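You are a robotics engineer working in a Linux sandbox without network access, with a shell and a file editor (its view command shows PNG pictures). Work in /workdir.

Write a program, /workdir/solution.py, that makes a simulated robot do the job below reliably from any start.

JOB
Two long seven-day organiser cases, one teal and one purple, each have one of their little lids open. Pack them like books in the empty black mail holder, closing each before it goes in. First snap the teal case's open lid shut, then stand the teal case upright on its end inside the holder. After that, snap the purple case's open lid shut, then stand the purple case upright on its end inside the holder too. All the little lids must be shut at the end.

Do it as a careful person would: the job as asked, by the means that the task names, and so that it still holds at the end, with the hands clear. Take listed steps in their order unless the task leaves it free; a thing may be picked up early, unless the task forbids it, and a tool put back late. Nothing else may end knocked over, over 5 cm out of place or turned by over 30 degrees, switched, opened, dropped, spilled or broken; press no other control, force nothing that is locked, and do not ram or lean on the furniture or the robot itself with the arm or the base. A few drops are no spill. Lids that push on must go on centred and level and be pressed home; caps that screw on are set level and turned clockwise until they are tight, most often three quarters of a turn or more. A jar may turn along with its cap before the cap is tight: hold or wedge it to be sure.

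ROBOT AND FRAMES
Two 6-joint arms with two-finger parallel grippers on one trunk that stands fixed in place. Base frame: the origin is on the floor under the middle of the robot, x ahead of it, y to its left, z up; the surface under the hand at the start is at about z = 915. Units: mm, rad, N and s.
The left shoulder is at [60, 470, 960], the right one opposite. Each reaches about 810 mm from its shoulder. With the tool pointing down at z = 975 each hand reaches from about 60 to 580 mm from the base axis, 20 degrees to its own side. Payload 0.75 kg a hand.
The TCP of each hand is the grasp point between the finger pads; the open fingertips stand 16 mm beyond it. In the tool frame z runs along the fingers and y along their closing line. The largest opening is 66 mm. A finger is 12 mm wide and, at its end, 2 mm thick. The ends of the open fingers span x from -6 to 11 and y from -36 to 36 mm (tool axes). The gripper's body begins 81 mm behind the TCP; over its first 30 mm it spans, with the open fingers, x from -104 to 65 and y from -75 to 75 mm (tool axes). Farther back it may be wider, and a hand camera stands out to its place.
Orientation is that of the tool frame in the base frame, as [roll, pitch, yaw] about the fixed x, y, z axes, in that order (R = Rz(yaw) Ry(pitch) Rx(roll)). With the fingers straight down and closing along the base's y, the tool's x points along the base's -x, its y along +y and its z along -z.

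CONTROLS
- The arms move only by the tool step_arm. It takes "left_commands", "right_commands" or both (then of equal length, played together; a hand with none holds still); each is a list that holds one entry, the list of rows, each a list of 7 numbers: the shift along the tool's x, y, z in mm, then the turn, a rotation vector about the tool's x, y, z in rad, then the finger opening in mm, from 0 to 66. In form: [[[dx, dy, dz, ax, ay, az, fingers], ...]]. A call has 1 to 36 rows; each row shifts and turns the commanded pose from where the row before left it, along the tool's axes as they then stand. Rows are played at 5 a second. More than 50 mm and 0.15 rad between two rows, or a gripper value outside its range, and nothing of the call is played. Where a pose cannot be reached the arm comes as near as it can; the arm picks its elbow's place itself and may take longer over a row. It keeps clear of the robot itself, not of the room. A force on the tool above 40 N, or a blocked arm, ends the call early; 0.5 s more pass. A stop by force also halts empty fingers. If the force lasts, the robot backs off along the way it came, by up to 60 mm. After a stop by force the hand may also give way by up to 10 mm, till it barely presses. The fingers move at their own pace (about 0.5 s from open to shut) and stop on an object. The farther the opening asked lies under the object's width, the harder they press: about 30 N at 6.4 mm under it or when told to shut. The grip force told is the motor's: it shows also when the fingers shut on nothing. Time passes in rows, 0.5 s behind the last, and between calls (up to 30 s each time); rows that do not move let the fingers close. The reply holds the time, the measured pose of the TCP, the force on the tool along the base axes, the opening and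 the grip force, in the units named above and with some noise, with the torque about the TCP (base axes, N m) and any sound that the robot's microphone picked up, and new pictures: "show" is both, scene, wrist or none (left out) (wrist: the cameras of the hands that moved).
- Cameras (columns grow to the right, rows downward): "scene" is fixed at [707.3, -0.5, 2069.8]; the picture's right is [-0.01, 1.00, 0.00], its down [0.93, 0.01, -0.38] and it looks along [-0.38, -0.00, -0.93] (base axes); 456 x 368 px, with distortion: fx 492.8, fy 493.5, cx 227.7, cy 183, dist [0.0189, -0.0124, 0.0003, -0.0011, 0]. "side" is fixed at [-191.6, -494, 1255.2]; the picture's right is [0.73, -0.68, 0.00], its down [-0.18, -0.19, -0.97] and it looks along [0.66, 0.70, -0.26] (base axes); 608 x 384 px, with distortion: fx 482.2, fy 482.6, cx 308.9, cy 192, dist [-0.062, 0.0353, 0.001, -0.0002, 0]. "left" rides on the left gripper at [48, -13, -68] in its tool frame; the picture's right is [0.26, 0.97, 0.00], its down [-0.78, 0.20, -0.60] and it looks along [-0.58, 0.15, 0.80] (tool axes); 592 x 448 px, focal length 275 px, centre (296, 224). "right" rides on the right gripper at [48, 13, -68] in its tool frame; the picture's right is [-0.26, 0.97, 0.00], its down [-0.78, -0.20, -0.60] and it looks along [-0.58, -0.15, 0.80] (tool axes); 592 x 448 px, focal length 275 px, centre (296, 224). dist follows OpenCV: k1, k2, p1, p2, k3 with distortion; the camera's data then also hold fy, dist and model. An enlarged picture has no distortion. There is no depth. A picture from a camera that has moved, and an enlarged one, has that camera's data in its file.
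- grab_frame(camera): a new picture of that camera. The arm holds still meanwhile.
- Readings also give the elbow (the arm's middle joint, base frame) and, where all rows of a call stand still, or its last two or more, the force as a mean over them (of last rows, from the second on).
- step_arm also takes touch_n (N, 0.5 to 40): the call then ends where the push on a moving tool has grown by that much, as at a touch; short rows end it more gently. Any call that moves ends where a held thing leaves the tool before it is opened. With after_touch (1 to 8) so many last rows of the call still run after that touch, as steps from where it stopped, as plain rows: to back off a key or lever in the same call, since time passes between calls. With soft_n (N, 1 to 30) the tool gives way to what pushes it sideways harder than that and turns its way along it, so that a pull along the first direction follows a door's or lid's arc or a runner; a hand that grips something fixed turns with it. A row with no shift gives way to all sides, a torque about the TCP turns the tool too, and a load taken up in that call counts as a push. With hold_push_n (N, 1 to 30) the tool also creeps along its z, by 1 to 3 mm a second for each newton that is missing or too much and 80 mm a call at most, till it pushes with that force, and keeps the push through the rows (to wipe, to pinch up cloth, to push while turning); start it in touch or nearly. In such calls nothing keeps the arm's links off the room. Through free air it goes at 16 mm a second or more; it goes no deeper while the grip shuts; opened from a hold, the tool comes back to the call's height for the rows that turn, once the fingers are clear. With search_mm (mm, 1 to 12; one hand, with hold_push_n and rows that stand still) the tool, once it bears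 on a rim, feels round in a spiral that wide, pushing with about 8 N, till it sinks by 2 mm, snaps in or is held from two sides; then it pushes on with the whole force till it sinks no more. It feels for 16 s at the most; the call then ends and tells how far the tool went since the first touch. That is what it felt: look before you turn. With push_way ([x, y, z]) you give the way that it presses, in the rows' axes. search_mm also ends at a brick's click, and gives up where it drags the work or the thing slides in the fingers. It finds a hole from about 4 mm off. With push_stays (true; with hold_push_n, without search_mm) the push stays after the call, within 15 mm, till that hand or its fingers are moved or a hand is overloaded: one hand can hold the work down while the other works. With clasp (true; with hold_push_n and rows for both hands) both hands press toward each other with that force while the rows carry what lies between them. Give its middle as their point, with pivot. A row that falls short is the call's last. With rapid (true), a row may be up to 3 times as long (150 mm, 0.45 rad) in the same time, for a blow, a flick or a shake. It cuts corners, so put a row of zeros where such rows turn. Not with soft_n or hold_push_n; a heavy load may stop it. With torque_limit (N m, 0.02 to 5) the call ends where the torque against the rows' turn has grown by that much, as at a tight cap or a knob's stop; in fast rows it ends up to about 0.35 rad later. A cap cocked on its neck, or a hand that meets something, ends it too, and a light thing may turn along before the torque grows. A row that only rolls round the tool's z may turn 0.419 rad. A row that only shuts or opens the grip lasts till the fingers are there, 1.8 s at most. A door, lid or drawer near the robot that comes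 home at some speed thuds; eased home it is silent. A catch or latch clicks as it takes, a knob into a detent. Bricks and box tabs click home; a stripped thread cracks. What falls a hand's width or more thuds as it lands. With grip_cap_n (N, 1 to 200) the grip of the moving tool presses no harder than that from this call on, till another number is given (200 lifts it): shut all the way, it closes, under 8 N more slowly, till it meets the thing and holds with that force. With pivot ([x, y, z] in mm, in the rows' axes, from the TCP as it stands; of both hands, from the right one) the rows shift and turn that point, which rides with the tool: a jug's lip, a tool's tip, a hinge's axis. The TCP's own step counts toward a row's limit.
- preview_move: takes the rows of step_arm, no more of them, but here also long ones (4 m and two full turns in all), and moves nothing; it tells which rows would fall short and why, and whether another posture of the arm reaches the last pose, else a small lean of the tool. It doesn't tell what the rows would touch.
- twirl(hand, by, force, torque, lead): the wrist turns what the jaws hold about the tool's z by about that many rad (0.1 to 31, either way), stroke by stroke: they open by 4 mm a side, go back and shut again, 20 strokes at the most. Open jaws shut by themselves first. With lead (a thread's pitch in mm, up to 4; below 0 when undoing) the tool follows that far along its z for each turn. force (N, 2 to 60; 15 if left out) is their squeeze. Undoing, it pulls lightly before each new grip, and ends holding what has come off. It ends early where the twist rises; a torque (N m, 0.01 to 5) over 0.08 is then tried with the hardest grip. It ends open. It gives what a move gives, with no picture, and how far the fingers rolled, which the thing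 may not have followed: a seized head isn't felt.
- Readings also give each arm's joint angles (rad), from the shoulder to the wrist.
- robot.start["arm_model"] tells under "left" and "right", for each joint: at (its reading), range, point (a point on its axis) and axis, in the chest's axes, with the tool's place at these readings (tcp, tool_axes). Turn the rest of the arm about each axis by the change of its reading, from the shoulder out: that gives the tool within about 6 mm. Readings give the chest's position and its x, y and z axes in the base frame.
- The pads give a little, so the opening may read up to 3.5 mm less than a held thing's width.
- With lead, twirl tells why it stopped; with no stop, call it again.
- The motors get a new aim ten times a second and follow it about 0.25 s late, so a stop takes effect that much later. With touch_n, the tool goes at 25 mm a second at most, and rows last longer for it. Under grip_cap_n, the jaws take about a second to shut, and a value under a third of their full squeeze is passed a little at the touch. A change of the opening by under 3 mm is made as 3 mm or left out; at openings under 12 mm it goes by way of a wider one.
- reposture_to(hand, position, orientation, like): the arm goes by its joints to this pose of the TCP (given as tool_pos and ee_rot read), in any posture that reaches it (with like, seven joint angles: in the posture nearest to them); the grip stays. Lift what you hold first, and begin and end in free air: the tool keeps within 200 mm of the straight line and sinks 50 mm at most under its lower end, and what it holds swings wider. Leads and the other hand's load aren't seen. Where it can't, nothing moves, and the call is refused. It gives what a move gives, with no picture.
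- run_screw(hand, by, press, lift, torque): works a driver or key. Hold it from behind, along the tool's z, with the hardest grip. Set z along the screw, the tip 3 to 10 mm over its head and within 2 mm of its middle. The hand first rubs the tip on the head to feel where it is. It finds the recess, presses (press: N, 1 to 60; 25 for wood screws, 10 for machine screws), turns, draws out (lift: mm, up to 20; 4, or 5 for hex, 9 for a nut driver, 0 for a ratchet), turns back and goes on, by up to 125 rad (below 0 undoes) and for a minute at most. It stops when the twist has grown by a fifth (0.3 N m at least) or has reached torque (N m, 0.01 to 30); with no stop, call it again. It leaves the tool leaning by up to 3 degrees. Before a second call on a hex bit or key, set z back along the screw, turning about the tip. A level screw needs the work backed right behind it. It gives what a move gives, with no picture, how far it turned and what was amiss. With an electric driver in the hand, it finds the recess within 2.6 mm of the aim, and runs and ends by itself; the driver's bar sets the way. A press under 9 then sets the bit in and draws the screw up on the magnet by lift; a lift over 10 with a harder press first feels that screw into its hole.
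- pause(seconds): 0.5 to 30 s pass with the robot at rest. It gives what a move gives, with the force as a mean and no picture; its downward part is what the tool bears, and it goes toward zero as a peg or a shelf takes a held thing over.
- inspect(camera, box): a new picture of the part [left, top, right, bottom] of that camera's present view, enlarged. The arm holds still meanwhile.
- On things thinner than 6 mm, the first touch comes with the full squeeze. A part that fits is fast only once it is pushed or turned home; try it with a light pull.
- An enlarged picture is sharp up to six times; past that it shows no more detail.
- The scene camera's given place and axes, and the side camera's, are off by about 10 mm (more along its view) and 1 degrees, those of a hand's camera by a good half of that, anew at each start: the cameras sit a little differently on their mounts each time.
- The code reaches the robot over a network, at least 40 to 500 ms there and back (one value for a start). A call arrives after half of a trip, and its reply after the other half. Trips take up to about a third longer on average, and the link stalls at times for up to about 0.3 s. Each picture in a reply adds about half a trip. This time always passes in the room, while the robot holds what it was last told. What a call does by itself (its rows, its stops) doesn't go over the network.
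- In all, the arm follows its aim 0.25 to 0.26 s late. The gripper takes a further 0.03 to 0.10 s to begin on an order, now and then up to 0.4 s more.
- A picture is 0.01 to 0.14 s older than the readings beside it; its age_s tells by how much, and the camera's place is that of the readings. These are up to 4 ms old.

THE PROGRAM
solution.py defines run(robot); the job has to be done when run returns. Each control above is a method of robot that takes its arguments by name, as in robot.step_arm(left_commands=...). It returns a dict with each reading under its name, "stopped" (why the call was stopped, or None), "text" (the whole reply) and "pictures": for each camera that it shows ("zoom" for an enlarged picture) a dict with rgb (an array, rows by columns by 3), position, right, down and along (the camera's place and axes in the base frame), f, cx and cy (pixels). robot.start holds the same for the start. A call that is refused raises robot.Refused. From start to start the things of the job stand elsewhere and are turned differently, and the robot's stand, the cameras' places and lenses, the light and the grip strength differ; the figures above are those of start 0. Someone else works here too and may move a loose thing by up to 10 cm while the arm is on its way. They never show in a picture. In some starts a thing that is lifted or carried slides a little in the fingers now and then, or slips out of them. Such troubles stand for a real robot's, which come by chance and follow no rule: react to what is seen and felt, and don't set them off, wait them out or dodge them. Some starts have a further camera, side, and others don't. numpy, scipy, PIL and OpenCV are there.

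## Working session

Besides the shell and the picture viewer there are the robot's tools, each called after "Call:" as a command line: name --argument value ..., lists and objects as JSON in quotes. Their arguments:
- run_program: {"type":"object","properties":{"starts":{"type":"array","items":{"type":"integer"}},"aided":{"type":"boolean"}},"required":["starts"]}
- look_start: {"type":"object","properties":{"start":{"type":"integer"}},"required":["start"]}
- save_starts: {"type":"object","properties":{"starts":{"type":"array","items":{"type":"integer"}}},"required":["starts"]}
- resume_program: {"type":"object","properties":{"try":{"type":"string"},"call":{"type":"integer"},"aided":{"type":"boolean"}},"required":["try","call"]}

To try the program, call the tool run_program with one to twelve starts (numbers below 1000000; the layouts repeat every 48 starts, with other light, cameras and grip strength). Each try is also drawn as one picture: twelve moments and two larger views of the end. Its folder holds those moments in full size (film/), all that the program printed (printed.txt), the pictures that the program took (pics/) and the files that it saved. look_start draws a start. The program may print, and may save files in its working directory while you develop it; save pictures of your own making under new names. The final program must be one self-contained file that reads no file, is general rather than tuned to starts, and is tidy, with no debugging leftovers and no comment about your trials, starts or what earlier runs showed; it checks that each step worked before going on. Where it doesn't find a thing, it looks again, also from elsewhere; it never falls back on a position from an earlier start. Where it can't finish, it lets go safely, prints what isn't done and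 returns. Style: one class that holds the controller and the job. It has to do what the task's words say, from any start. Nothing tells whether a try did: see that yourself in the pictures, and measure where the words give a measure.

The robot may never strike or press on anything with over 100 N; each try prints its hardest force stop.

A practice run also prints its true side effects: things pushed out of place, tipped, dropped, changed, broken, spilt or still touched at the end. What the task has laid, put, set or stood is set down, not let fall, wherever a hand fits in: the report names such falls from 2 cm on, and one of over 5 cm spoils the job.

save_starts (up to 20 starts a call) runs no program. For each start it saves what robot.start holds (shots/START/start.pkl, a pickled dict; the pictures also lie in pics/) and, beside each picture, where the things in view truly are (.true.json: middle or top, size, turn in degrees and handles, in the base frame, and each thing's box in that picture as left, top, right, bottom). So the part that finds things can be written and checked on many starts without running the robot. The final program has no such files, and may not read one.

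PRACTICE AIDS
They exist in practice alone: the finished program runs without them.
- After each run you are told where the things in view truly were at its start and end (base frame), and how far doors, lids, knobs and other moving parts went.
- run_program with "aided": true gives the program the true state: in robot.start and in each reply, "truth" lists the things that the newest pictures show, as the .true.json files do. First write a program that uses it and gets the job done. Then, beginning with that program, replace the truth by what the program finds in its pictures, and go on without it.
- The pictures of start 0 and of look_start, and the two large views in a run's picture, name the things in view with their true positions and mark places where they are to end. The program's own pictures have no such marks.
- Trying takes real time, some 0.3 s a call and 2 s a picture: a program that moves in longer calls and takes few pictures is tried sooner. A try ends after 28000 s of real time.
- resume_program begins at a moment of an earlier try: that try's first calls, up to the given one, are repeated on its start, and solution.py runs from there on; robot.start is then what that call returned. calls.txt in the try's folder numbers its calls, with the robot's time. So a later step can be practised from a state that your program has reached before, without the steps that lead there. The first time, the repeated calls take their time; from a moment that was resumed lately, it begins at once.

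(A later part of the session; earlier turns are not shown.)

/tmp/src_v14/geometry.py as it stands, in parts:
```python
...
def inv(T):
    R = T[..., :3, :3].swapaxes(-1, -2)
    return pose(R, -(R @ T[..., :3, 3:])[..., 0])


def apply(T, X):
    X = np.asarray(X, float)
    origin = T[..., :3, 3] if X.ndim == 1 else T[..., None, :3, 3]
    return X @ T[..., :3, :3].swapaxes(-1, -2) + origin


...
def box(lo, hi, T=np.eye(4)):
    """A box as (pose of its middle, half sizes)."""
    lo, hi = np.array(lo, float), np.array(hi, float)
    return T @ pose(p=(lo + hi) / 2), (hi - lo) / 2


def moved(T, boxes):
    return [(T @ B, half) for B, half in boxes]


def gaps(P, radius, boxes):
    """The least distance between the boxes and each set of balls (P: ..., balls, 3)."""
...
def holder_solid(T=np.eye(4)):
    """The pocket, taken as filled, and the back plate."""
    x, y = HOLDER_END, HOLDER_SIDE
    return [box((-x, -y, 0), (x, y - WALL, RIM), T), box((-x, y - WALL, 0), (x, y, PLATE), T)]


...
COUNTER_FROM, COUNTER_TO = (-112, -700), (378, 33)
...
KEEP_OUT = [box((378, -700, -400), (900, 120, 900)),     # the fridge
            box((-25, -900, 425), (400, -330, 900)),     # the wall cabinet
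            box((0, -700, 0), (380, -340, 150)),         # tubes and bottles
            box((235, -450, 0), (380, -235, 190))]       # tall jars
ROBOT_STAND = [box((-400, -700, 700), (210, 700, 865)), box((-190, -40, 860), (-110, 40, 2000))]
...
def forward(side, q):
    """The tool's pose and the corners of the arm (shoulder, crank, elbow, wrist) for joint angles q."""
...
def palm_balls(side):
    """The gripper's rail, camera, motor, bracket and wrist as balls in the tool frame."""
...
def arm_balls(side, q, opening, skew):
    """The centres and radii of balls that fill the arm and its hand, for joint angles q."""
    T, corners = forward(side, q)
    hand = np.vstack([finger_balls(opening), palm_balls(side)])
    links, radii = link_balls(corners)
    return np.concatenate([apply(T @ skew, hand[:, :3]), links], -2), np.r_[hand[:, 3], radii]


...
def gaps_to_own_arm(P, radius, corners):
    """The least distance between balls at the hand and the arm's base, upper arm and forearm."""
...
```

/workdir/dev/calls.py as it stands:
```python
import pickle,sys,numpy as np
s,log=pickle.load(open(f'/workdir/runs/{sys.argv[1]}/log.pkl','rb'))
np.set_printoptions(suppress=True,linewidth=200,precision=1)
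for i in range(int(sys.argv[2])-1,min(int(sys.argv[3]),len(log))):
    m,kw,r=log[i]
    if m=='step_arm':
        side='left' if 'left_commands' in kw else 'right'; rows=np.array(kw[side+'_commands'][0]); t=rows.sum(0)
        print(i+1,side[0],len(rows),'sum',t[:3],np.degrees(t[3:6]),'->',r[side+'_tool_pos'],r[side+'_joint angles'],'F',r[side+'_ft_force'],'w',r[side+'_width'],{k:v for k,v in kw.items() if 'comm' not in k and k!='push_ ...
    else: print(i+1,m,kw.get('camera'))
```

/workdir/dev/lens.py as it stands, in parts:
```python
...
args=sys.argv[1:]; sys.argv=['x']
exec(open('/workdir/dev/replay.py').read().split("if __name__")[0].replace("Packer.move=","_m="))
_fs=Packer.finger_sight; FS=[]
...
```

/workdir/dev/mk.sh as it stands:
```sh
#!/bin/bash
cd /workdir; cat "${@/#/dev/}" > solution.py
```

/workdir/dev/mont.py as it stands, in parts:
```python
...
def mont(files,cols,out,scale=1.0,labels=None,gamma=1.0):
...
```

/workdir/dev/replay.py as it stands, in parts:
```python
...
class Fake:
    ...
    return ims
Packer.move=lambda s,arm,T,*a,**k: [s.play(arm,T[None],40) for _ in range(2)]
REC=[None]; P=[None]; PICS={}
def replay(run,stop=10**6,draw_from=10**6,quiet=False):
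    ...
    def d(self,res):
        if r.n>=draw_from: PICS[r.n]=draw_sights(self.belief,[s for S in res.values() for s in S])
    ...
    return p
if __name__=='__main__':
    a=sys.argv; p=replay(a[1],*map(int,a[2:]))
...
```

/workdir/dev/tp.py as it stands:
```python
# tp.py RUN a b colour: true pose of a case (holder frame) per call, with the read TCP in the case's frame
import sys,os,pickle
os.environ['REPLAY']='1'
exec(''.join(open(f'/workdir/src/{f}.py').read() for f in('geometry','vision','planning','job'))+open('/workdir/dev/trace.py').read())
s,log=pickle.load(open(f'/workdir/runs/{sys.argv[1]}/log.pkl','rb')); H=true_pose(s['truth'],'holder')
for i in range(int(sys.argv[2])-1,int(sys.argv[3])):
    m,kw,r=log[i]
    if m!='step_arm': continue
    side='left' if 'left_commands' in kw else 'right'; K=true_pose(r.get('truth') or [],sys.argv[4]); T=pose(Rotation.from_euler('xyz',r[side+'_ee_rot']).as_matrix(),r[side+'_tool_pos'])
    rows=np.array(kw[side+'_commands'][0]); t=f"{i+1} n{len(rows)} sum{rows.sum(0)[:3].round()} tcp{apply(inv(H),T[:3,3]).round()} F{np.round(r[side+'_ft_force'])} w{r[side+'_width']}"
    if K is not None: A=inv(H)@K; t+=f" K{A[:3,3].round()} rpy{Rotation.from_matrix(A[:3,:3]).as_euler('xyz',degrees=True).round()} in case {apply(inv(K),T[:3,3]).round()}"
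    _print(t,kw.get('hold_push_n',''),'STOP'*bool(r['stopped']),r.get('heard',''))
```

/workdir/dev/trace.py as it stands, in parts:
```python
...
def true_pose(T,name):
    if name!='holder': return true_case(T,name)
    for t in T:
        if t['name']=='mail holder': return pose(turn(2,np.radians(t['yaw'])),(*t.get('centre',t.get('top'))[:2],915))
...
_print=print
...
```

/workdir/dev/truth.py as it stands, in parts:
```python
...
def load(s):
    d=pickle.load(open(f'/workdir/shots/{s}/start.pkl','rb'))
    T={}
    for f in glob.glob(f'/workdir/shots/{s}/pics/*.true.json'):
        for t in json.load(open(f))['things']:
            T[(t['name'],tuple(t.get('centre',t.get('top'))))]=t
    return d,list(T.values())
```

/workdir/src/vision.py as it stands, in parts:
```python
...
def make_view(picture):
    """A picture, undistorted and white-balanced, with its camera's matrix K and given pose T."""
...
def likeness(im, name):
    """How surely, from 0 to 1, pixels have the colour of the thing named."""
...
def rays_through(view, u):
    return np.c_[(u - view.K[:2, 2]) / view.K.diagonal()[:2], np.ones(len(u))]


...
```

```bash
cd /workdir; python dev/tp.py 014_start49 34 38 teal; python dev/calls.py 014_start49 37 37 | cut -c1-170; python dev/tp.py 014_start49 69 71 teal; echo; python dev/calls.py 014_start60 277 285 | cut -c1-170 | grep -v 'grab\|insp'; grep -A3 '^take purple' runs/014_start60/trace.txt | cut -c1-170 | grep -v look; echo; python dev/calls.py 014_start56 90 93 | cut -c1-170;  python dev/tp.py 014_start56 120 124 teal
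```

```text
34 n2 sum[ 3. -1. -2.] tcp[-20. -86.  52.] F[-11. -13.  -2.] w0.0 K[  52. -112.    0.] rpy[ -1.   0. 164.] in case [76. -6. 52.]   
35 n7 sum[-2. 19. 22.] tcp[-14. -86.  44.] F[ 9. 10. 16.] w0.0 K[  56. -111.    0.] rpy[ -0.   0. 164.] in case [75. -5. 44.]   
36 n5 sum[-3. 16. 10.] tcp[-15. -86.  44.] F[13. 15. 19.] w0.0 K[  56. -111.    0.] rpy[ -1.   0. 164.] in case [75. -6. 43.]   
37 n5 sum[-3. 14. 10.] tcp[-17. -87.  44.] F[-11. -12.  -3.] w0.0 K[  54. -112.    0.] rpy[ -0.   0. 164.] in case [75. -5. 44.]  STOP 
38 n8 sum[  7. -47. -52.] tcp[-17. -87.  95.] F[ -3.  -1. -10.] w0.0 K[  54. -112.    0.] rpy[ -1.   0. 164.] in case [75. -5. 94.]   
37 r 5 sum [-2.5 14.2 10.2] [-2.2 -0.7  0.1] -> [441.4, 64.7, 959.0] [0.876, 0.693, 0.0, 1.019, 0.356, 0.789, -2.238] F [-11.2, -12.0, -3.0] w 0.0  stopped in row 5 (righ
69 n6 sum[-10.  11.  13.] tcp[-14. -86.  44.] F[ 2. -0. 28.] w0.0 K[  55. -111.    0.] rpy[ -1.  -0. 164.] in case [73. -6. 44.]   
70 n5 sum[-7.  9. 11.] tcp[-14. -86.  44.] F[ 1.  1. 33.] w0.0 K[  55. -111.    0.] rpy[ -1.  -0. 164.] in case [74. -6. 44.]   
71 n5 sum[-8.  8. 12.] tcp[-14. -84.  47.] F[-10. -13.  -4.] w0.0 K[  55. -111.    0.] rpy[ -1.   0. 164.] in case [73. -7. 46.]  STOP 

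277 r 2 sum [-1.3 -0.1 -2.7] [ 0.  -0.3 -0.3] -> [356.6, 47.2, 935.2] [1.087, 0.752, 0.0, 0.853, -0.115, 1.297, 0.276] F [-2.1, -3.2, -9.1] w 66.0   
278 r 2 sum [0.1 0.1 0.2] [-0.  0.  0.] -> [356.3, 47.3, 935.9] [1.087, 0.75, 0.0, 0.853, -0.115, 1.297, 0.271] F [7.6, 13.9, -0.3] w 49.6   
279 r 11 sum [ -7.2  -1.6 -30.2] [0.4 1.8 0.4] -> [356.5, 47.0, 989.4] [1.089, 0.761, 0.0, 0.658, -0.117, 1.473, 0.258] F [-15.4, -31.7, -11.3] w 49.6   
283 r 23 sum [ 67.8 149.5 -71.3] [-41.1  10.8  85.1] -> [348.5, 56.9, 988.6] [1.089, 0.756, 0.0, 0.67, -0.058, 1.438, 0.38] F [-5.6, -10.5, -3.2] w 49.6  stopped in row 5
284 r 6 sum [ -0.2 -13.4  -2.6] [ 3.7  0.4 -7.3] -> [356.9, 47.2, 987.7] [1.089, 0.756, 0.0, 0.672, -0.119, 1.461, 0.264] F [-4.7, -10.3, -5.9] w 49.6   
285 r 7 sum [  9.8  70.9 -31.9] [-21.3  -3.5  24.9] -> [300.9, 86.8, 1009.1] [1.103, 0.614, 0.0, 0.902, 0.197, 1.187, 0.62] F [16.6, 30.3, 6.2] w 49.6   
take purple #259 t=460
  plan_standing 4s right risk 3.4 pick 0.5 face 0 from (53,-222,8) grasp [-99.1  -4.   24.9] z[ 0.3  0.  -1. ] x[-1.   0.  -0.3] slot [-51.6   6.2] facing 70 tilt 15
      q3=0.71@0 m0.26 cW=4@6

90 l 2 sum [-15.6  -2.6 -16.5] [-1.1  0.3  0.6] -> [338.2, 476.3, 994.7] [-0.555, -0.269, 0.0, 2.286, 0.824, 1.302, -1.927] F [2.3, -0.1, -10.3] w 66.0   
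91 l 11 sum [ 66.3  -9.7 -16.2] [  1.4   2.9 -42.5] -> [287.4, 511.1, 970.4] [-0.773, -0.281, 0.0, 2.37, 0.717, 1.396, -1.382] F [10.9, 9.2, -1.8] w 66.0   
92 l 23 sum [-20.1 -18.2  17.5] [  27.3    7.9 -120.9] -> [294.7, 497.3, 975.5] [-0.803, -0.169, 0.0, 2.372, 0.852, 1.511, -0.714] F [-6.9, -0.9, 2.8] w 66.0  stopped in 
93 l 2 sum [ 0.  0. -0.] [-0.  0.  0.] -> [294.6, 497.2, 975.5] [-0.805, -0.169, 0.0, 2.372, 0.852, 1.511, -0.714] F [-7.3, -0.9, 2.3] w 66.0   
120 n3 sum[-1.  1.  7.] tcp[241.  39.  46.] F[-1.  3.  7.] w66.0 K[221. -50.   0.] rpy[  -1.   -0. -105.] in case [-91.  -4.  46.]   
121 n7 sum[-2.  1. 34.] tcp[234.  17.  22.] F[0. 2. 7.] w66.0 K[221. -50.   0.] rpy[  -1.   -0. -105.] in case [-68.  -5.  21.]   
122 n2 sum[-0. -0. -0.] tcp[234.  16.  21.] F[-2.  3.  9.] w49.9 K[220. -50.   0.] rpy[  -1.    0. -105.] in case [-68.  -3.  21.]   
123 n10 sum[ 42.  -3. -40.] tcp[234.  18.  67.] F[-0. -2. -0.] w0.0 K[240. -52.   0.] rpy[  -1.   -0. -112.] in case [-63. -33.  66.]  STOP 
124 n7 sum[ 44.   0. -44.] tcp[233.  19. 120.] F[  3.  -2. -10.] w0.0 K[240. -52.   0.] rpy[  -1.   -0. -112.] in case [-63. -34. 120.]   
```

```bash
cd /workdir; export OMP_NUM_THREADS=1 OPENBLAS_NUM_THREADS=1; grep 'look #' runs/014_start49/trace.txt | head -7 | sed 's/ eh(.*//' | cut -c1-150; cat > dev/near.py <<'E'
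# near.py RUN call: which balls are nearest to what at a logged call (readings, no skew)
import sys,os,pickle
os.environ['REPLAY']='1'
exec(''.join(open(f'/workdir/src/{f}.py').read() for f in('geometry','vision','planning','job'))+open('/workdir/dev/trace.py').read())
s,log=pickle.load(open(f'/workdir/runs/{sys.argv[1]}/log.pkl','rb')); H=true_pose(s['truth'],'holder')
m,kw,r=log[int(sys.argv[2])-1]; side='left' if 'left_commands' in kw else 'right'; q=np.delete(r[side+'_joint angles'],2)
P,rad=arm_balls(side,q,66,np.eye(4)); T,c=forward(side,q); _print('tool z',T[:3,2],'x',T[:3,0],r['text'][-400:] if len(sys.argv)>3 else '')
for n,b in dict(holder=holder_solid(H),keep=moved(H,KEEP_OUT),stand=ROBOT_STAND,counter=[box((*COUNTER_FROM,-400),(*COUNTER_TO,0),H)]).items():
    g=gaps(P[:,None],rad[:,None],b); i=g.argmin(); _print(n,round(g[i]),P[i],'holder frame',apply(inv(H),P[i]),'tool',apply(inv(T),P[i]))
p=palm_balls(side)[:-3]; _print('own',gaps_to_own_arm(apply(T,p[:,:3]),p[:,3],c))
E
python dev/near.py 014_start56 92; python dev/near.py 014_start56 91 | head -4
```

```text
   look #22 h:128/219,71/87,63/158 t:132/156,260/296,7/108 p:313/336,218/279,0/0 skew(0 0 0|0.0 0.0 0.0)
   look #31 h:4/68 t:40/101 p:0/0 skew(10 -16 -17|2.4 2.6 -2.7)
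   look #54 h:116/202,79/100,5/181 t:159/180,253/291,56/152 p:317/336,224/280,0/0 skew(12 -10 -17|2.2 3.4 -2.3)
   look #61 h:0/128 t:52/99 p:0/0 skew(14 -9 -16|2.3 3.5 -1.9)
   look #86 h:117/229,89/102,92/101 t:148/165,229/271,164/177 p:260/284,210/280,2/8 skew(-6 3 6|0.8 -0.2 -1.1)
   look #92 h:52/52 t:86/141 p:0/0 skew(-6 3 6|0.8 0.3 -1.0)
   look #108 h:137/240,107/110,97/112 t:206/227,207/234,180/204 p:277/300,185/259,21/33 skew(-7 3 7|0.7 -0.6 -0.9)
tool z [ 0.3 -0.8 -0.6] x [-0.9 -0.4  0. ] 
holder 126 [300.4 464.  995.4] holder frame [215.3  95.9  80.4] tool [  8.2 -34.7  16. ]
keep 30 [ 355.7  615.9 1045.6] holder frame [361.7 164.2 130.6] tool [-100.  -11. -112.]
stand 92 [249.2 545.7 959.6] holder frame [236.9 189.9  44.6] tool [ 23.1  48.9 -42. ]
counter 97 [293.5 503.7 937.9] holder frame [238.4 128.9  22.9] tool [-2.1 34.7 16. ]
own 29.724180261879866
tool z [ 0.3 -0.6 -0.7] x [-0.9  0.2 -0.5] 
holder 131 [279.3 474.5 976.1] holder frame [207.7 118.2  61.1] tool [ -2.1 -34.7  16. ]
keep 42 [ 344.4  571.7 1096. ] holder frame [322.5 140.9 181. ] tool [-100.   11. -112.]
stand 110 [  50.1  460.3 1008. ] holder frame [ 35.6 270.3  93. ] tool [ 175.7 -158.5  -66.7]
```

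```bash
cd /workdir; python - <<'E'
import sys,pickle,cv2,numpy as np
sys.path.insert(0,'dev'); from mont import mont
s,log=pickle.load(open('runs/014_start56/log.pkl','rb'))
g=lambda r: (255*(list(r['pictures'].values())[0]['rgb'][...,::-1]/255)**0.6).astype(np.uint8)
ims=[(255*(s['pictures'][c]['rgb'][...,::-1]/255)**0.5).astype(np.uint8) for c in ('scene','side')]
s,log=pickle.load(open('runs/014_start49/log.pkl','rb'))
ims+=[g(log[i-1][2]) for i in (20,31) if log[i-1][0]!='step_arm']
mont(ims,2,'/tmp/a.png',0.9)
E
```

```text
(no output)
```

View /tmp/a.png

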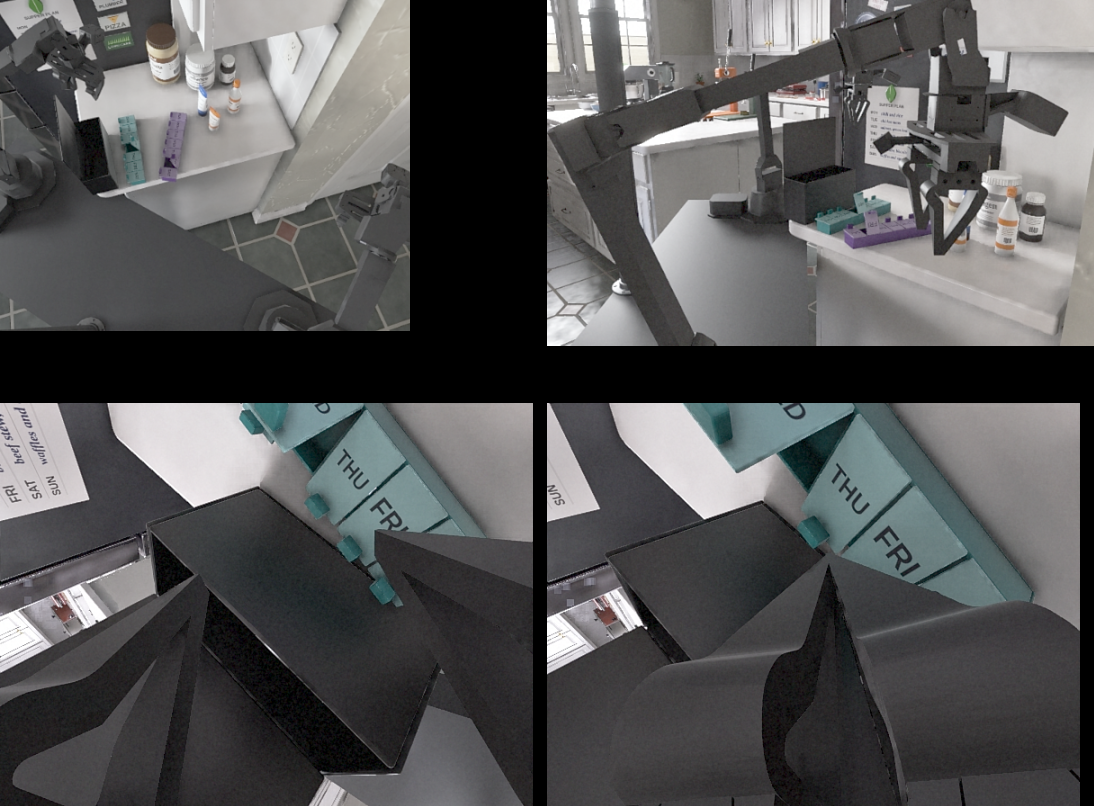

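```bash
cd /workdir; export OMP_NUM_THREADS=1 OPENBLAS_NUM_THREADS=1; cat > /tmp/t.py <<'E'
import sys; sys.argv=['x']
exec(open('/workdir/dev/replay.py').read().split("if __name__")[0].replace("Packer.move=","_m="))
s,log=pickle.load(open('/workdir/runs/014_start56/log.pkl','rb')); H=true_pose(s['truth'],'holder'); v=make_view(s['pictures']['side'])
for u in ((323,60),(325,150)):
    E=inv(H)@v.T; d=E[:3,:3]@rays_through(v,np.array([u],float))[0]; _print('fridge edge',E[:3,3]+d*(378-E[0,3])/d[0])
p=replay('014_start49',32,1)
v=make_view(pickle.load(open('/workdir/runs/014_start49/log.pkl','rb'))[1][19][2]['pictures']['right'])
L=[cv2.cvtColor((255*likeness(v.im,'teal')).astype(np.uint8),cv2.COLOR_GRAY2BGR)]
mont(L+[PICS[k][-1] for k in PICS],3,'/tmp/a.png',0.7); _print(v.im[200,260],v.im[60,380],v.im[100,450])
E
python -W ignore /tmp/t.py 2>&1 | grep -v 'found\|move' | cut -c1-170
```

```text
fridge edge [378.  262.2 422.2]
fridge edge [378.  250.7 137.1]
survey  #0 t=0
drag teal #10 t=19
  stroke 0s right risk 0.0 z[-0.5 -0.4 -0.8] x[-0.8  0.6  0.1] at [74.6  5.3 50.3] [-52.4 -60.5  -0.1]
   lens #22 [ 1.1 -8.5  0.7] [57, 19, 50]
   look #22 h:125/220,78/87,127/155 t:140/164,262/297,79/103 p:316/336,218/280,0/0 skew(3 -0 2|0.1 -1.7 -0.4) eh(-0 6 0|0.1 0.0 0.4) et(0 7 -0|-0.5 -0.4 0.0) ep(-1 7 -1|0
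PRINT setback: the right hand is held up
setback: the right hand is held up
back_off  #31 t=44
survey  #33 t=44
[14.6 17.  18.3] [40.9 55.4 56.1] [ 76.7 106.9 106.8]
```

View /tmp/a.png

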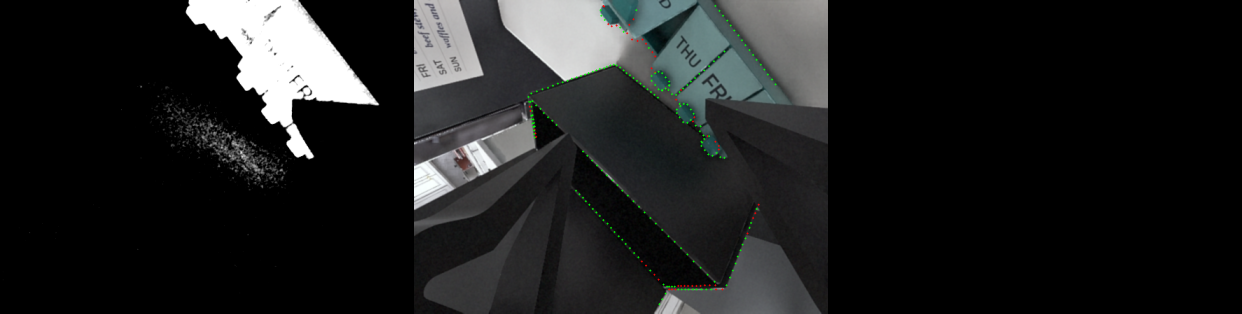

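```bash
cd /workdir; wc -l src/*.py; cat src/mk.sh; ls dev
```

```text
  317 src/geometry.py
  643 src/job.py
  424 src/planning.py
  446 src/vision.py
 1830 total
#!/bin/bash
# mk.sh [trace]
cd /workdir; cat src/geometry.py src/vision.py src/planning.py src/job.py > solution.py
for x in "$@"; do cat dev/$x.py >> solution.py; done
python -c "compile(open('solution.py').read(),'s','exec')"
a.txt
b.txt
calls.py
cams.pkl
col.py
d1.py
d2.py
dbg.py
exp1.py
exp2.py
exp3.py
f1.py
f2.py
f3.py
findtest.py
fric.py
fric2.py
fric3.py
graspinfo.py
harness.py
harness2.py
hist.py
kin.py
layouts.pkl
layouts.py
lens.py
lens2.py
lens3.py
lensdata.py
m1.png
m2.png
m3.png
mk.sh
mock.py
mockall.sh
mont.py
mv.sh
near.py
p1.py
p2.py
p2a.txt
p2b.txt
p3.py
p4.py
p5.py
pressinfo.py
rect.py
replay.py
skewfit.py
sub.py
summ.py
summ2.py
t10.py
t11.py
t12.py
t13.py
t2.py
t3.py
t4.py
t5.py
t6.py
t7.py
t8.py
t9.py
t_kin.py
tp.py
tr.sh
trace.py
truth.py
v1.py
v2.py
v3.pkl
v3.py
v3.txt
v4.py
v5.py
vis.py
```

```bash
cd /workdir; cat src/geometry.py
```

```text
"""Shut the open lid of the teal and of the purple pill case and stand both in the mail holder.

Lengths are in mm, angles in rad, poses are 4x4 matrices in the robot's base frame.
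A case's frame has x along it (Sunday to Saturday), y towards the hinges and z up from its underside.
The holder's frame has x along it, y towards its back plate and z up from the counter.
"""
from itertools import product
from types import SimpleNamespace as Record

import cv2
import numpy as np
from scipy.sparse.csgraph import dijkstra
from scipy.spatial.transform import Rotation

DEG = np.pi / 180
COUNTER_Z = 915.0
AHEAD = (350, 0)     # the middle of the area that is searched
COLOURS = ("teal", "purple")
MOST_STEPS, MOST_SETBACKS = 60, 14


# ---------------------------------------------------------------- poses and boxes

def turn(axis, angle):
    """Rotation matrices about the x, y or z axis (0, 1, 2)."""
    angle = np.asarray(angle, float)
    i, j = (axis + 1) % 3, (axis + 2) % 3
    R = np.zeros(angle.shape + (3, 3))
    R[..., axis, axis] = 1
    R[..., i, i] = R[..., j, j] = np.cos(angle)
    R[..., j, i] = np.sin(angle)
    R[..., i, j] = -np.sin(angle)
    return R


def pose(R=np.eye(3), p=(0, 0, 0)):
    R, p = np.asarray(R, float), np.asarray(p, float)
    T = np.zeros(np.broadcast_shapes(R.shape[:-2], p.shape[:-1]) + (4, 4))
    T[..., :3, :3], T[..., :3, 3], T[..., 3, 3] = R, p, 1
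    return T


def shift(x=0, y=0, z=0):
    return pose(p=np.stack(np.broadcast_arrays(x, y, z), -1))


def inv(T):
    R = T[..., :3, :3].swapaxes(-1, -2)
    return pose(R, -(R @ T[..., :3, 3:])[..., 0])


def apply(T, X):
    X = np.asarray(X, float)
    origin = T[..., :3, 3] if X.ndim == 1 else T[..., None, :3, 3]
    return X @ T[..., :3, :3].swapaxes(-1, -2) + origin


def twist(A, B):
    """The shift and the turn, along the base axes, that lead from pose A to pose B."""
    return np.r_[B[:3, 3] - A[:3, 3], Rotation.from_matrix(B[:3, :3] @ A[:3, :3].T).as_rotvec()]


def nudge(T, d):
    return pose(Rotation.from_rotvec(d[..., 3:]).as_matrix() @ T[:3, :3], T[:3, 3] + d[..., :3])


def size_of(d):
    """A twist's size in mm; its turn counts as at the end of a case."""
    return max(np.linalg.norm(d[:3]), 120 * np.linalg.norm(d[3:]))


def grid(*axes):
    """All combinations of the given values, as one array for each axis."""
    return [a.ravel() for a in np.meshgrid(*axes, indexing="ij")]


def box(lo, hi, T=np.eye(4)):
    """A box as (pose of its middle, half sizes)."""
    lo, hi = np.array(lo, float), np.array(hi, float)
    return T @ pose(p=(lo + hi) / 2), (hi - lo) / 2


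def moved(T, boxes):
    return [(T @ B, half) for B, half in boxes]


def gaps(P, radius, boxes):
    """The least distance between the boxes and each set of balls (P: ..., balls, 3)."""
    X = np.ascontiguousarray(np.moveaxis(P, -1, 0), np.float32)
    flat = X.reshape(3, -1)
    best = np.full(flat.shape[1], np.inf, np.float32)
    for T, half in boxes:
        B = inv(T).astype(np.float32)
        d = np.abs(B[:3, :3] @ flat + B[:3, 3:]) - half.astype(np.float32)[:, None]
        depth = np.minimum(np.maximum(np.maximum(d[0], d[1]), d[2]), 0)
        d = np.square(np.maximum(d, 0))
        best = np.minimum(best, np.sqrt(d[0] + d[1] + d[2]) + depth)
    return (best.reshape(P.shape[:-1]) - radius).min(-1)


# ---------------------------------------------------------------- the things of the job

CASE_END, LID_PITCH, LIDS = 119.0, 34.0, 7
AJAR = 4.5 * DEG     # a lid that rests on its catch
CASE_SECTION = np.array([(22, 0), (22, 28), (-25, 39), (-30, 39), (-30, 26), (-22, 0)], float)
CASE_POINTS = np.array([(x, y, z) for x in np.linspace(-CASE_END, CASE_END, 17) for y, z in CASE_SECTION])
HOLDER_END, HOLDER_SIDE, WALL, RIM, PLATE, FLOOR = 100.0, 40.0, 3.0, 110.0, 250.0, 4.0


def title(name):
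    return "the holder" if name == "holder" else f"the {name} case"


def resting_on(a, b):
    """A case's pose when it lies on the counter on corners a and b of its section."""
    y, z = CASE_SECTION[b] - CASE_SECTION[a]
    R = turn(0, -np.arctan2(z, y))
    return pose(R, (0, 0, -(CASE_POINTS @ R[2]).min()))


RESTS = np.array([resting_on(a, (a + 1) % 6) for a in (5, 0, 1, 4)])     # lids, tabs, underside or hinges on top


def face_up(T):
    """Which of the ways to rest comes nearest to a case's pose."""
    return int((RESTS[:, 2, :3] @ T[2, :3]).argmax())


def height_of(T):
    """How far a case's lowest point is above the counter."""
    return apply(T, CASE_POINTS)[..., 2].min(-1) - COUNTER_Z


def rest_of(T):
    """What is left of a pose on the counter without its place and heading."""
    return pose(turn(2, -np.arctan2(T[1, 0], T[0, 0])) @ T[:3, :3], (0, 0, T[2, 3] - COUNTER_Z))


def lid_frame(i, angle=0.0):
    """Origin on the hinge of lid i; the lid extends along -y."""
    return pose(turn(0, -angle), (LID_PITCH * (i - 3), 22, 27))


def case_boxes(lids):
    """The body, then each lid and its tab; lids maps the open lids to their angles."""
    boxes = [box((-CASE_END, -22, 0), (CASE_END, 22, 26))]
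    for i in range(LIDS):
        F = lid_frame(i, lids.get(i, 0.0))
        boxes += [box((-16.4, -52, -1), (16.4, 0, 1), F), box((-7, -51.8, 1), (7, -46.8, 12), F)]
    return boxes


def tab_boxes(lids):
    """What stands out above a case: its tabs and its open lids."""
    return [box((-17, -52, -1), (17, 0, 12), lid_frame(i, lids[i])) if i in lids else case_boxes({})[2 + 2 * i]
            for i in range(LIDS)]


def case_solid(T, lids=()):
    """A case's rough shape, as an obstacle."""
    boxes = [box((-CASE_END, -30, 0), (CASE_END, 22, 28)), box((-109, -30, 28), (109, -25, 39))]
    return moved(T, boxes + [tab_boxes(lids)[i] for i in lids])


def holder_solid(T=np.eye(4)):
    """The pocket, taken as filled, and the back plate."""
    x, y = HOLDER_END, HOLDER_SIDE
    return [box((-x, -y, 0), (x, y - WALL, RIM), T), box((-x, y - WALL, 0), (x, y, PLATE), T)]


def holder_walls(T, thick=WALL):
    x, y = HOLDER_END - WALL, HOLDER_SIDE - WALL
    return [box((-x - thick, -y - thick, 0), (x + thick, -y, RIM), T),
            box((-x - thick, -y, 0), (-x, y, RIM), T), box((x, -y, 0), (x + thick, y, RIM), T),
            box((-HOLDER_END, y, 0), (HOLDER_END, y + thick, PLATE), T)]


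def is_inside(K):
    """Whether the foot of a case at K, in the holder's frame, is in the pocket."""
    foot = min(apply(K, [(-CASE_END, 0, 13), (CASE_END, 0, 13)]), key=lambda end: end[2])
    return abs(foot[0]) < HOLDER_END and abs(foot[1]) < HOLDER_SIDE and foot[2] < RIM


def is_packed(K):
    """Whether a case at K, in the holder's frame, stands upright on the pocket's floor."""
    return is_inside(K) and abs(K[2, 0]) > np.cos(12 * DEG) and K[2, 3] < FLOOR + CASE_END + 20


# The workplace, in the frame of the holder where it is first seen, at the counter's corner.
COUNTER_FROM, COUNTER_TO = (-112, -700), (378, 33)
WORK_AREA = (-130, -330, 0), (330, 40, 40)
KEEP_OUT = [box((378, -700, -400), (900, 120, 900)),     # the fridge
            box((-25, -900, 425), (400, -330, 900)),     # the wall cabinet
            box((0, -700, 0), (380, -340, 150)),         # tubes and bottles
            box((235, -450, 0), (380, -235, 190))]       # tall jars
ROBOT_STAND = [box((-400, -700, 700), (210, 700, 865)), box((-190, -40, 860), (-110, 40, 2000))]
UNSEEN = [box((-900, -900, 700), (300, -600, 2000)), box((-900, 720, 700), (300, 900, 2000)),
          box((-900, -900, 700), (-300, 900, 2000))]     # beside and behind the robot


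def on_counter(P, margins=(0, 0, 0, 0)):
    """Whether points (x, y) of the workplace lie over the counter, so far inside its edges."""
    return (P > np.add(COUNTER_FROM, margins[:2])).all(-1) & (P < np.subtract(COUNTER_TO, margins[2:])).all(-1)


# ---------------------------------------------------------------- the arms

SHOULDER = {"left": np.array([60.0, 470, 960]), "right": np.array([60.0, -470, 960])}
MIRROR = {"left": np.array([-1.0, 1, 1, -1, 1, -1]), "right": np.ones(6)}
UPPER, CRANK, FORE, HAND = 300.0, 60.0, 300.0, 199.7
JOINT_MIN = np.array([-3.054, -1.815, 0.45, -3.054, 0.15, -3.054])   # clear of the stretched elbow and wrist
JOINT_MAX = np.array([3.054, 1.222, 2.9, 3.054, 2.199, 3.054])
WIDE_OPEN = 66.0
DOWN = np.diag([1.0, -1, -1])     # a tool that points down
TIP_CORNERS = np.array([(x, y, 18) for x in (-3, 9) for y in (-2.5, 2.5)])     # of the shut fingers


def forward(side, q):
    """The tool's pose and the corners of the arm (shoulder, crank, elbow, wrist) for joint angles q."""
    a = np.moveaxis(np.asarray(q) * MIRROR[side], -1, 0)
    waist = turn(2, a[0])
    upper, fore = waist @ turn(1, a[1]), waist @ turn(1, a[1] + a[2])
    crank = SHOULDER[side] + UPPER * upper[..., 2]
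    elbow = crank + CRANK * upper[..., 0]
    wrist = elbow + FORE * fore[..., 2]
    R = fore @ turn(2, a[3]) @ turn(1, a[4]) @ turn(2, a[5])
    return pose(R, wrist + HAND * R[..., 2]), (SHOULDER[side], crank, elbow, wrist)


def inverse(side, T):
    """Joint angles for tool poses, with the elbow up and the wrist bent forward; nan if out of reach."""
    upper, crank = np.hypot(UPPER, CRANK), np.arctan2(CRANK, UPPER)
    w = T[..., :3, 3] - HAND * T[..., :3, 2] - SHOULDER[side]
    d = np.linalg.norm(w, axis=-1)
    d = np.where((d > 60) & (d < upper + FORE), d, np.nan)
    waist = np.arctan2(w[..., 1], w[..., 0])
    lift = np.arccos(w[..., 2] / d) - np.arccos((upper ** 2 + d ** 2 - FORE ** 2) / (2 * upper * d)) - crank
    bend = np.pi - np.arccos((upper ** 2 + FORE ** 2 - d ** 2) / (2 * upper * FORE)) + crank
    M = (turn(2, waist) @ turn(1, lift + bend)).swapaxes(-1, -2) @ T[..., :3, :3]
    wrist = (np.arctan2(M[..., 1, 2], M[..., 0, 2]), np.arccos(np.clip(M[..., 2, 2], -1, 1)),
             np.arctan2(M[..., 2, 1], -M[..., 2, 0]))
    return np.stack([waist, lift, bend, *wrist], -1) * MIRROR[side]


def tool_jacobian(side, q):
    """How the tool shifts and turns, along its own axes, as each joint (column) turns."""
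    T = forward(side, q + 1e-4 * np.eye(7, 6))[0]
    return np.transpose([twist(np.eye(4), inv(T[6]) @ turned) for turned in T[:6]]) / 1e-4


def slack(side, q):
    """How far each joint's command has to lead it before it turns; the shoulder's friction grows with its load."""
    shoulder, _, _, wrist = forward(side, q)[1]
    return np.array([1, 5 + 0.02 * np.linalg.norm((wrist - shoulder)[:2]), 5, 1.5, 2.5, 2]) / 1000


def leeway(q):
    """How far joint angles stay inside their ranges."""
    return np.nan_to_num(np.minimum(q - JOINT_MIN, JOINT_MAX - q).min(-1), nan=-1)


def finger_balls(opening):
    """Both fingers as balls (x, y, z, radius) in the tool frame."""
    balls = []
    for z in (16, 10, 4, -3, -11, -20, -30, -42, -55, -68):
        x0, x1 = np.interp(z, (-75, -52, 18), (-22, -27, -3)), np.interp(z, (-75, -45, 18), (26, 33, 9))
        y0, y1 = np.interp(z, (-55, 18), (6, 0)), np.interp(z, (-45, 18), (28, 2.5))
        r = max(2, (y1 - y0) / 2)
        for x, s in product(np.linspace(x0 + 0.8 * r, x1 - 0.8 * r, 3), (-1, 1)):
            balls.append((x, s * (opening + y0 + y1) / 2, z, r))
    return np.array(balls)


def palm_balls(side):
    """The gripper's rail, camera, motor, bracket and wrist as balls in the tool frame."""
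    lens = 13 if side == "right" else -13
    balls = [(x, y, -87, 15) for x in (-11, 15) for y in np.linspace(-66, 66, 7)]
    balls += [(52 + x, lens + y, -78, 11) for x in (-4, 4) for y in (-4, 4)] + [(40, lens, -87, 14)]
    balls += [(x, 0, -117, 25) for x in (-20, -2)]
    balls += [(x, y, z, 17) for x, z in ((-55, -118), (-77, -120), (-100, -112)) for y in (-11, 11)]
    return np.array(balls + [(0, 0, z, 33) for z in (-150, -175, -200)], float)


def link_balls(corners):
    """The centres and radii of balls along the upper arm and the forearm."""
    shoulder, crank, elbow, wrist = (c[..., None, :] for c in corners)
    t = np.linspace(0, 1, 13)[:, None]
    centres = np.concatenate([shoulder + t[2::2] * (crank - shoulder), elbow + t * (wrist - elbow)], -2)
    return centres, np.r_[np.full(6, 33.0), np.interp(t[:, 0], (0, 0.25, 0.55, 0.75), (38, 24, 24, 31))]


def arm_balls(side, q, opening, skew):
    """The centres and radii of balls that fill the arm and its hand, for joint angles q."""
    T, corners = forward(side, q)
    hand = np.vstack([finger_balls(opening), palm_balls(side)])
    links, radii = link_balls(corners)
    return np.concatenate([apply(T @ skew, hand[:, :3]), links], -2), np.r_[hand[:, 3], radii]


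def arm_solid(side, q):
    """An arm's rough shape, as an obstacle."""
    T, (shoulder, crank, elbow, wrist) = forward(side, q)
    boxes = [box((-115, -80, -230), (65, 80, 20), T), box(shoulder - (100, 100, 100), shoulder + (100, 100, 40))]
    for a, b in ((shoulder, crank), (elbow, wrist)):
        R = Rotation.align_vectors(b - a, (0, 0, 1))[0].as_matrix()
        boxes.append(box((-40, -40, -40), (40, 40, 340), pose(R, a)))
    return boxes


def gaps_to_own_arm(P, radius, corners):
    """The least distance between balls at the hand and the arm's base, upper arm and forearm."""
    shoulder, crank, elbow, wrist = (c[..., None, :] for c in corners)
    least = np.linalg.norm(P - shoulder + (0, 0, 40), axis=-1) - 110
    for a, b, r in ((shoulder, crank, 35), (elbow, wrist, 28)):
        t = np.clip(((P - a) * (b - a)).sum(-1, keepdims=True) / 300 ** 2, 0, 1)
        least = np.minimum(least, np.linalg.norm(P - a - t * (b - a), axis=-1) - r)
    return (least - radius).min(-1)
```

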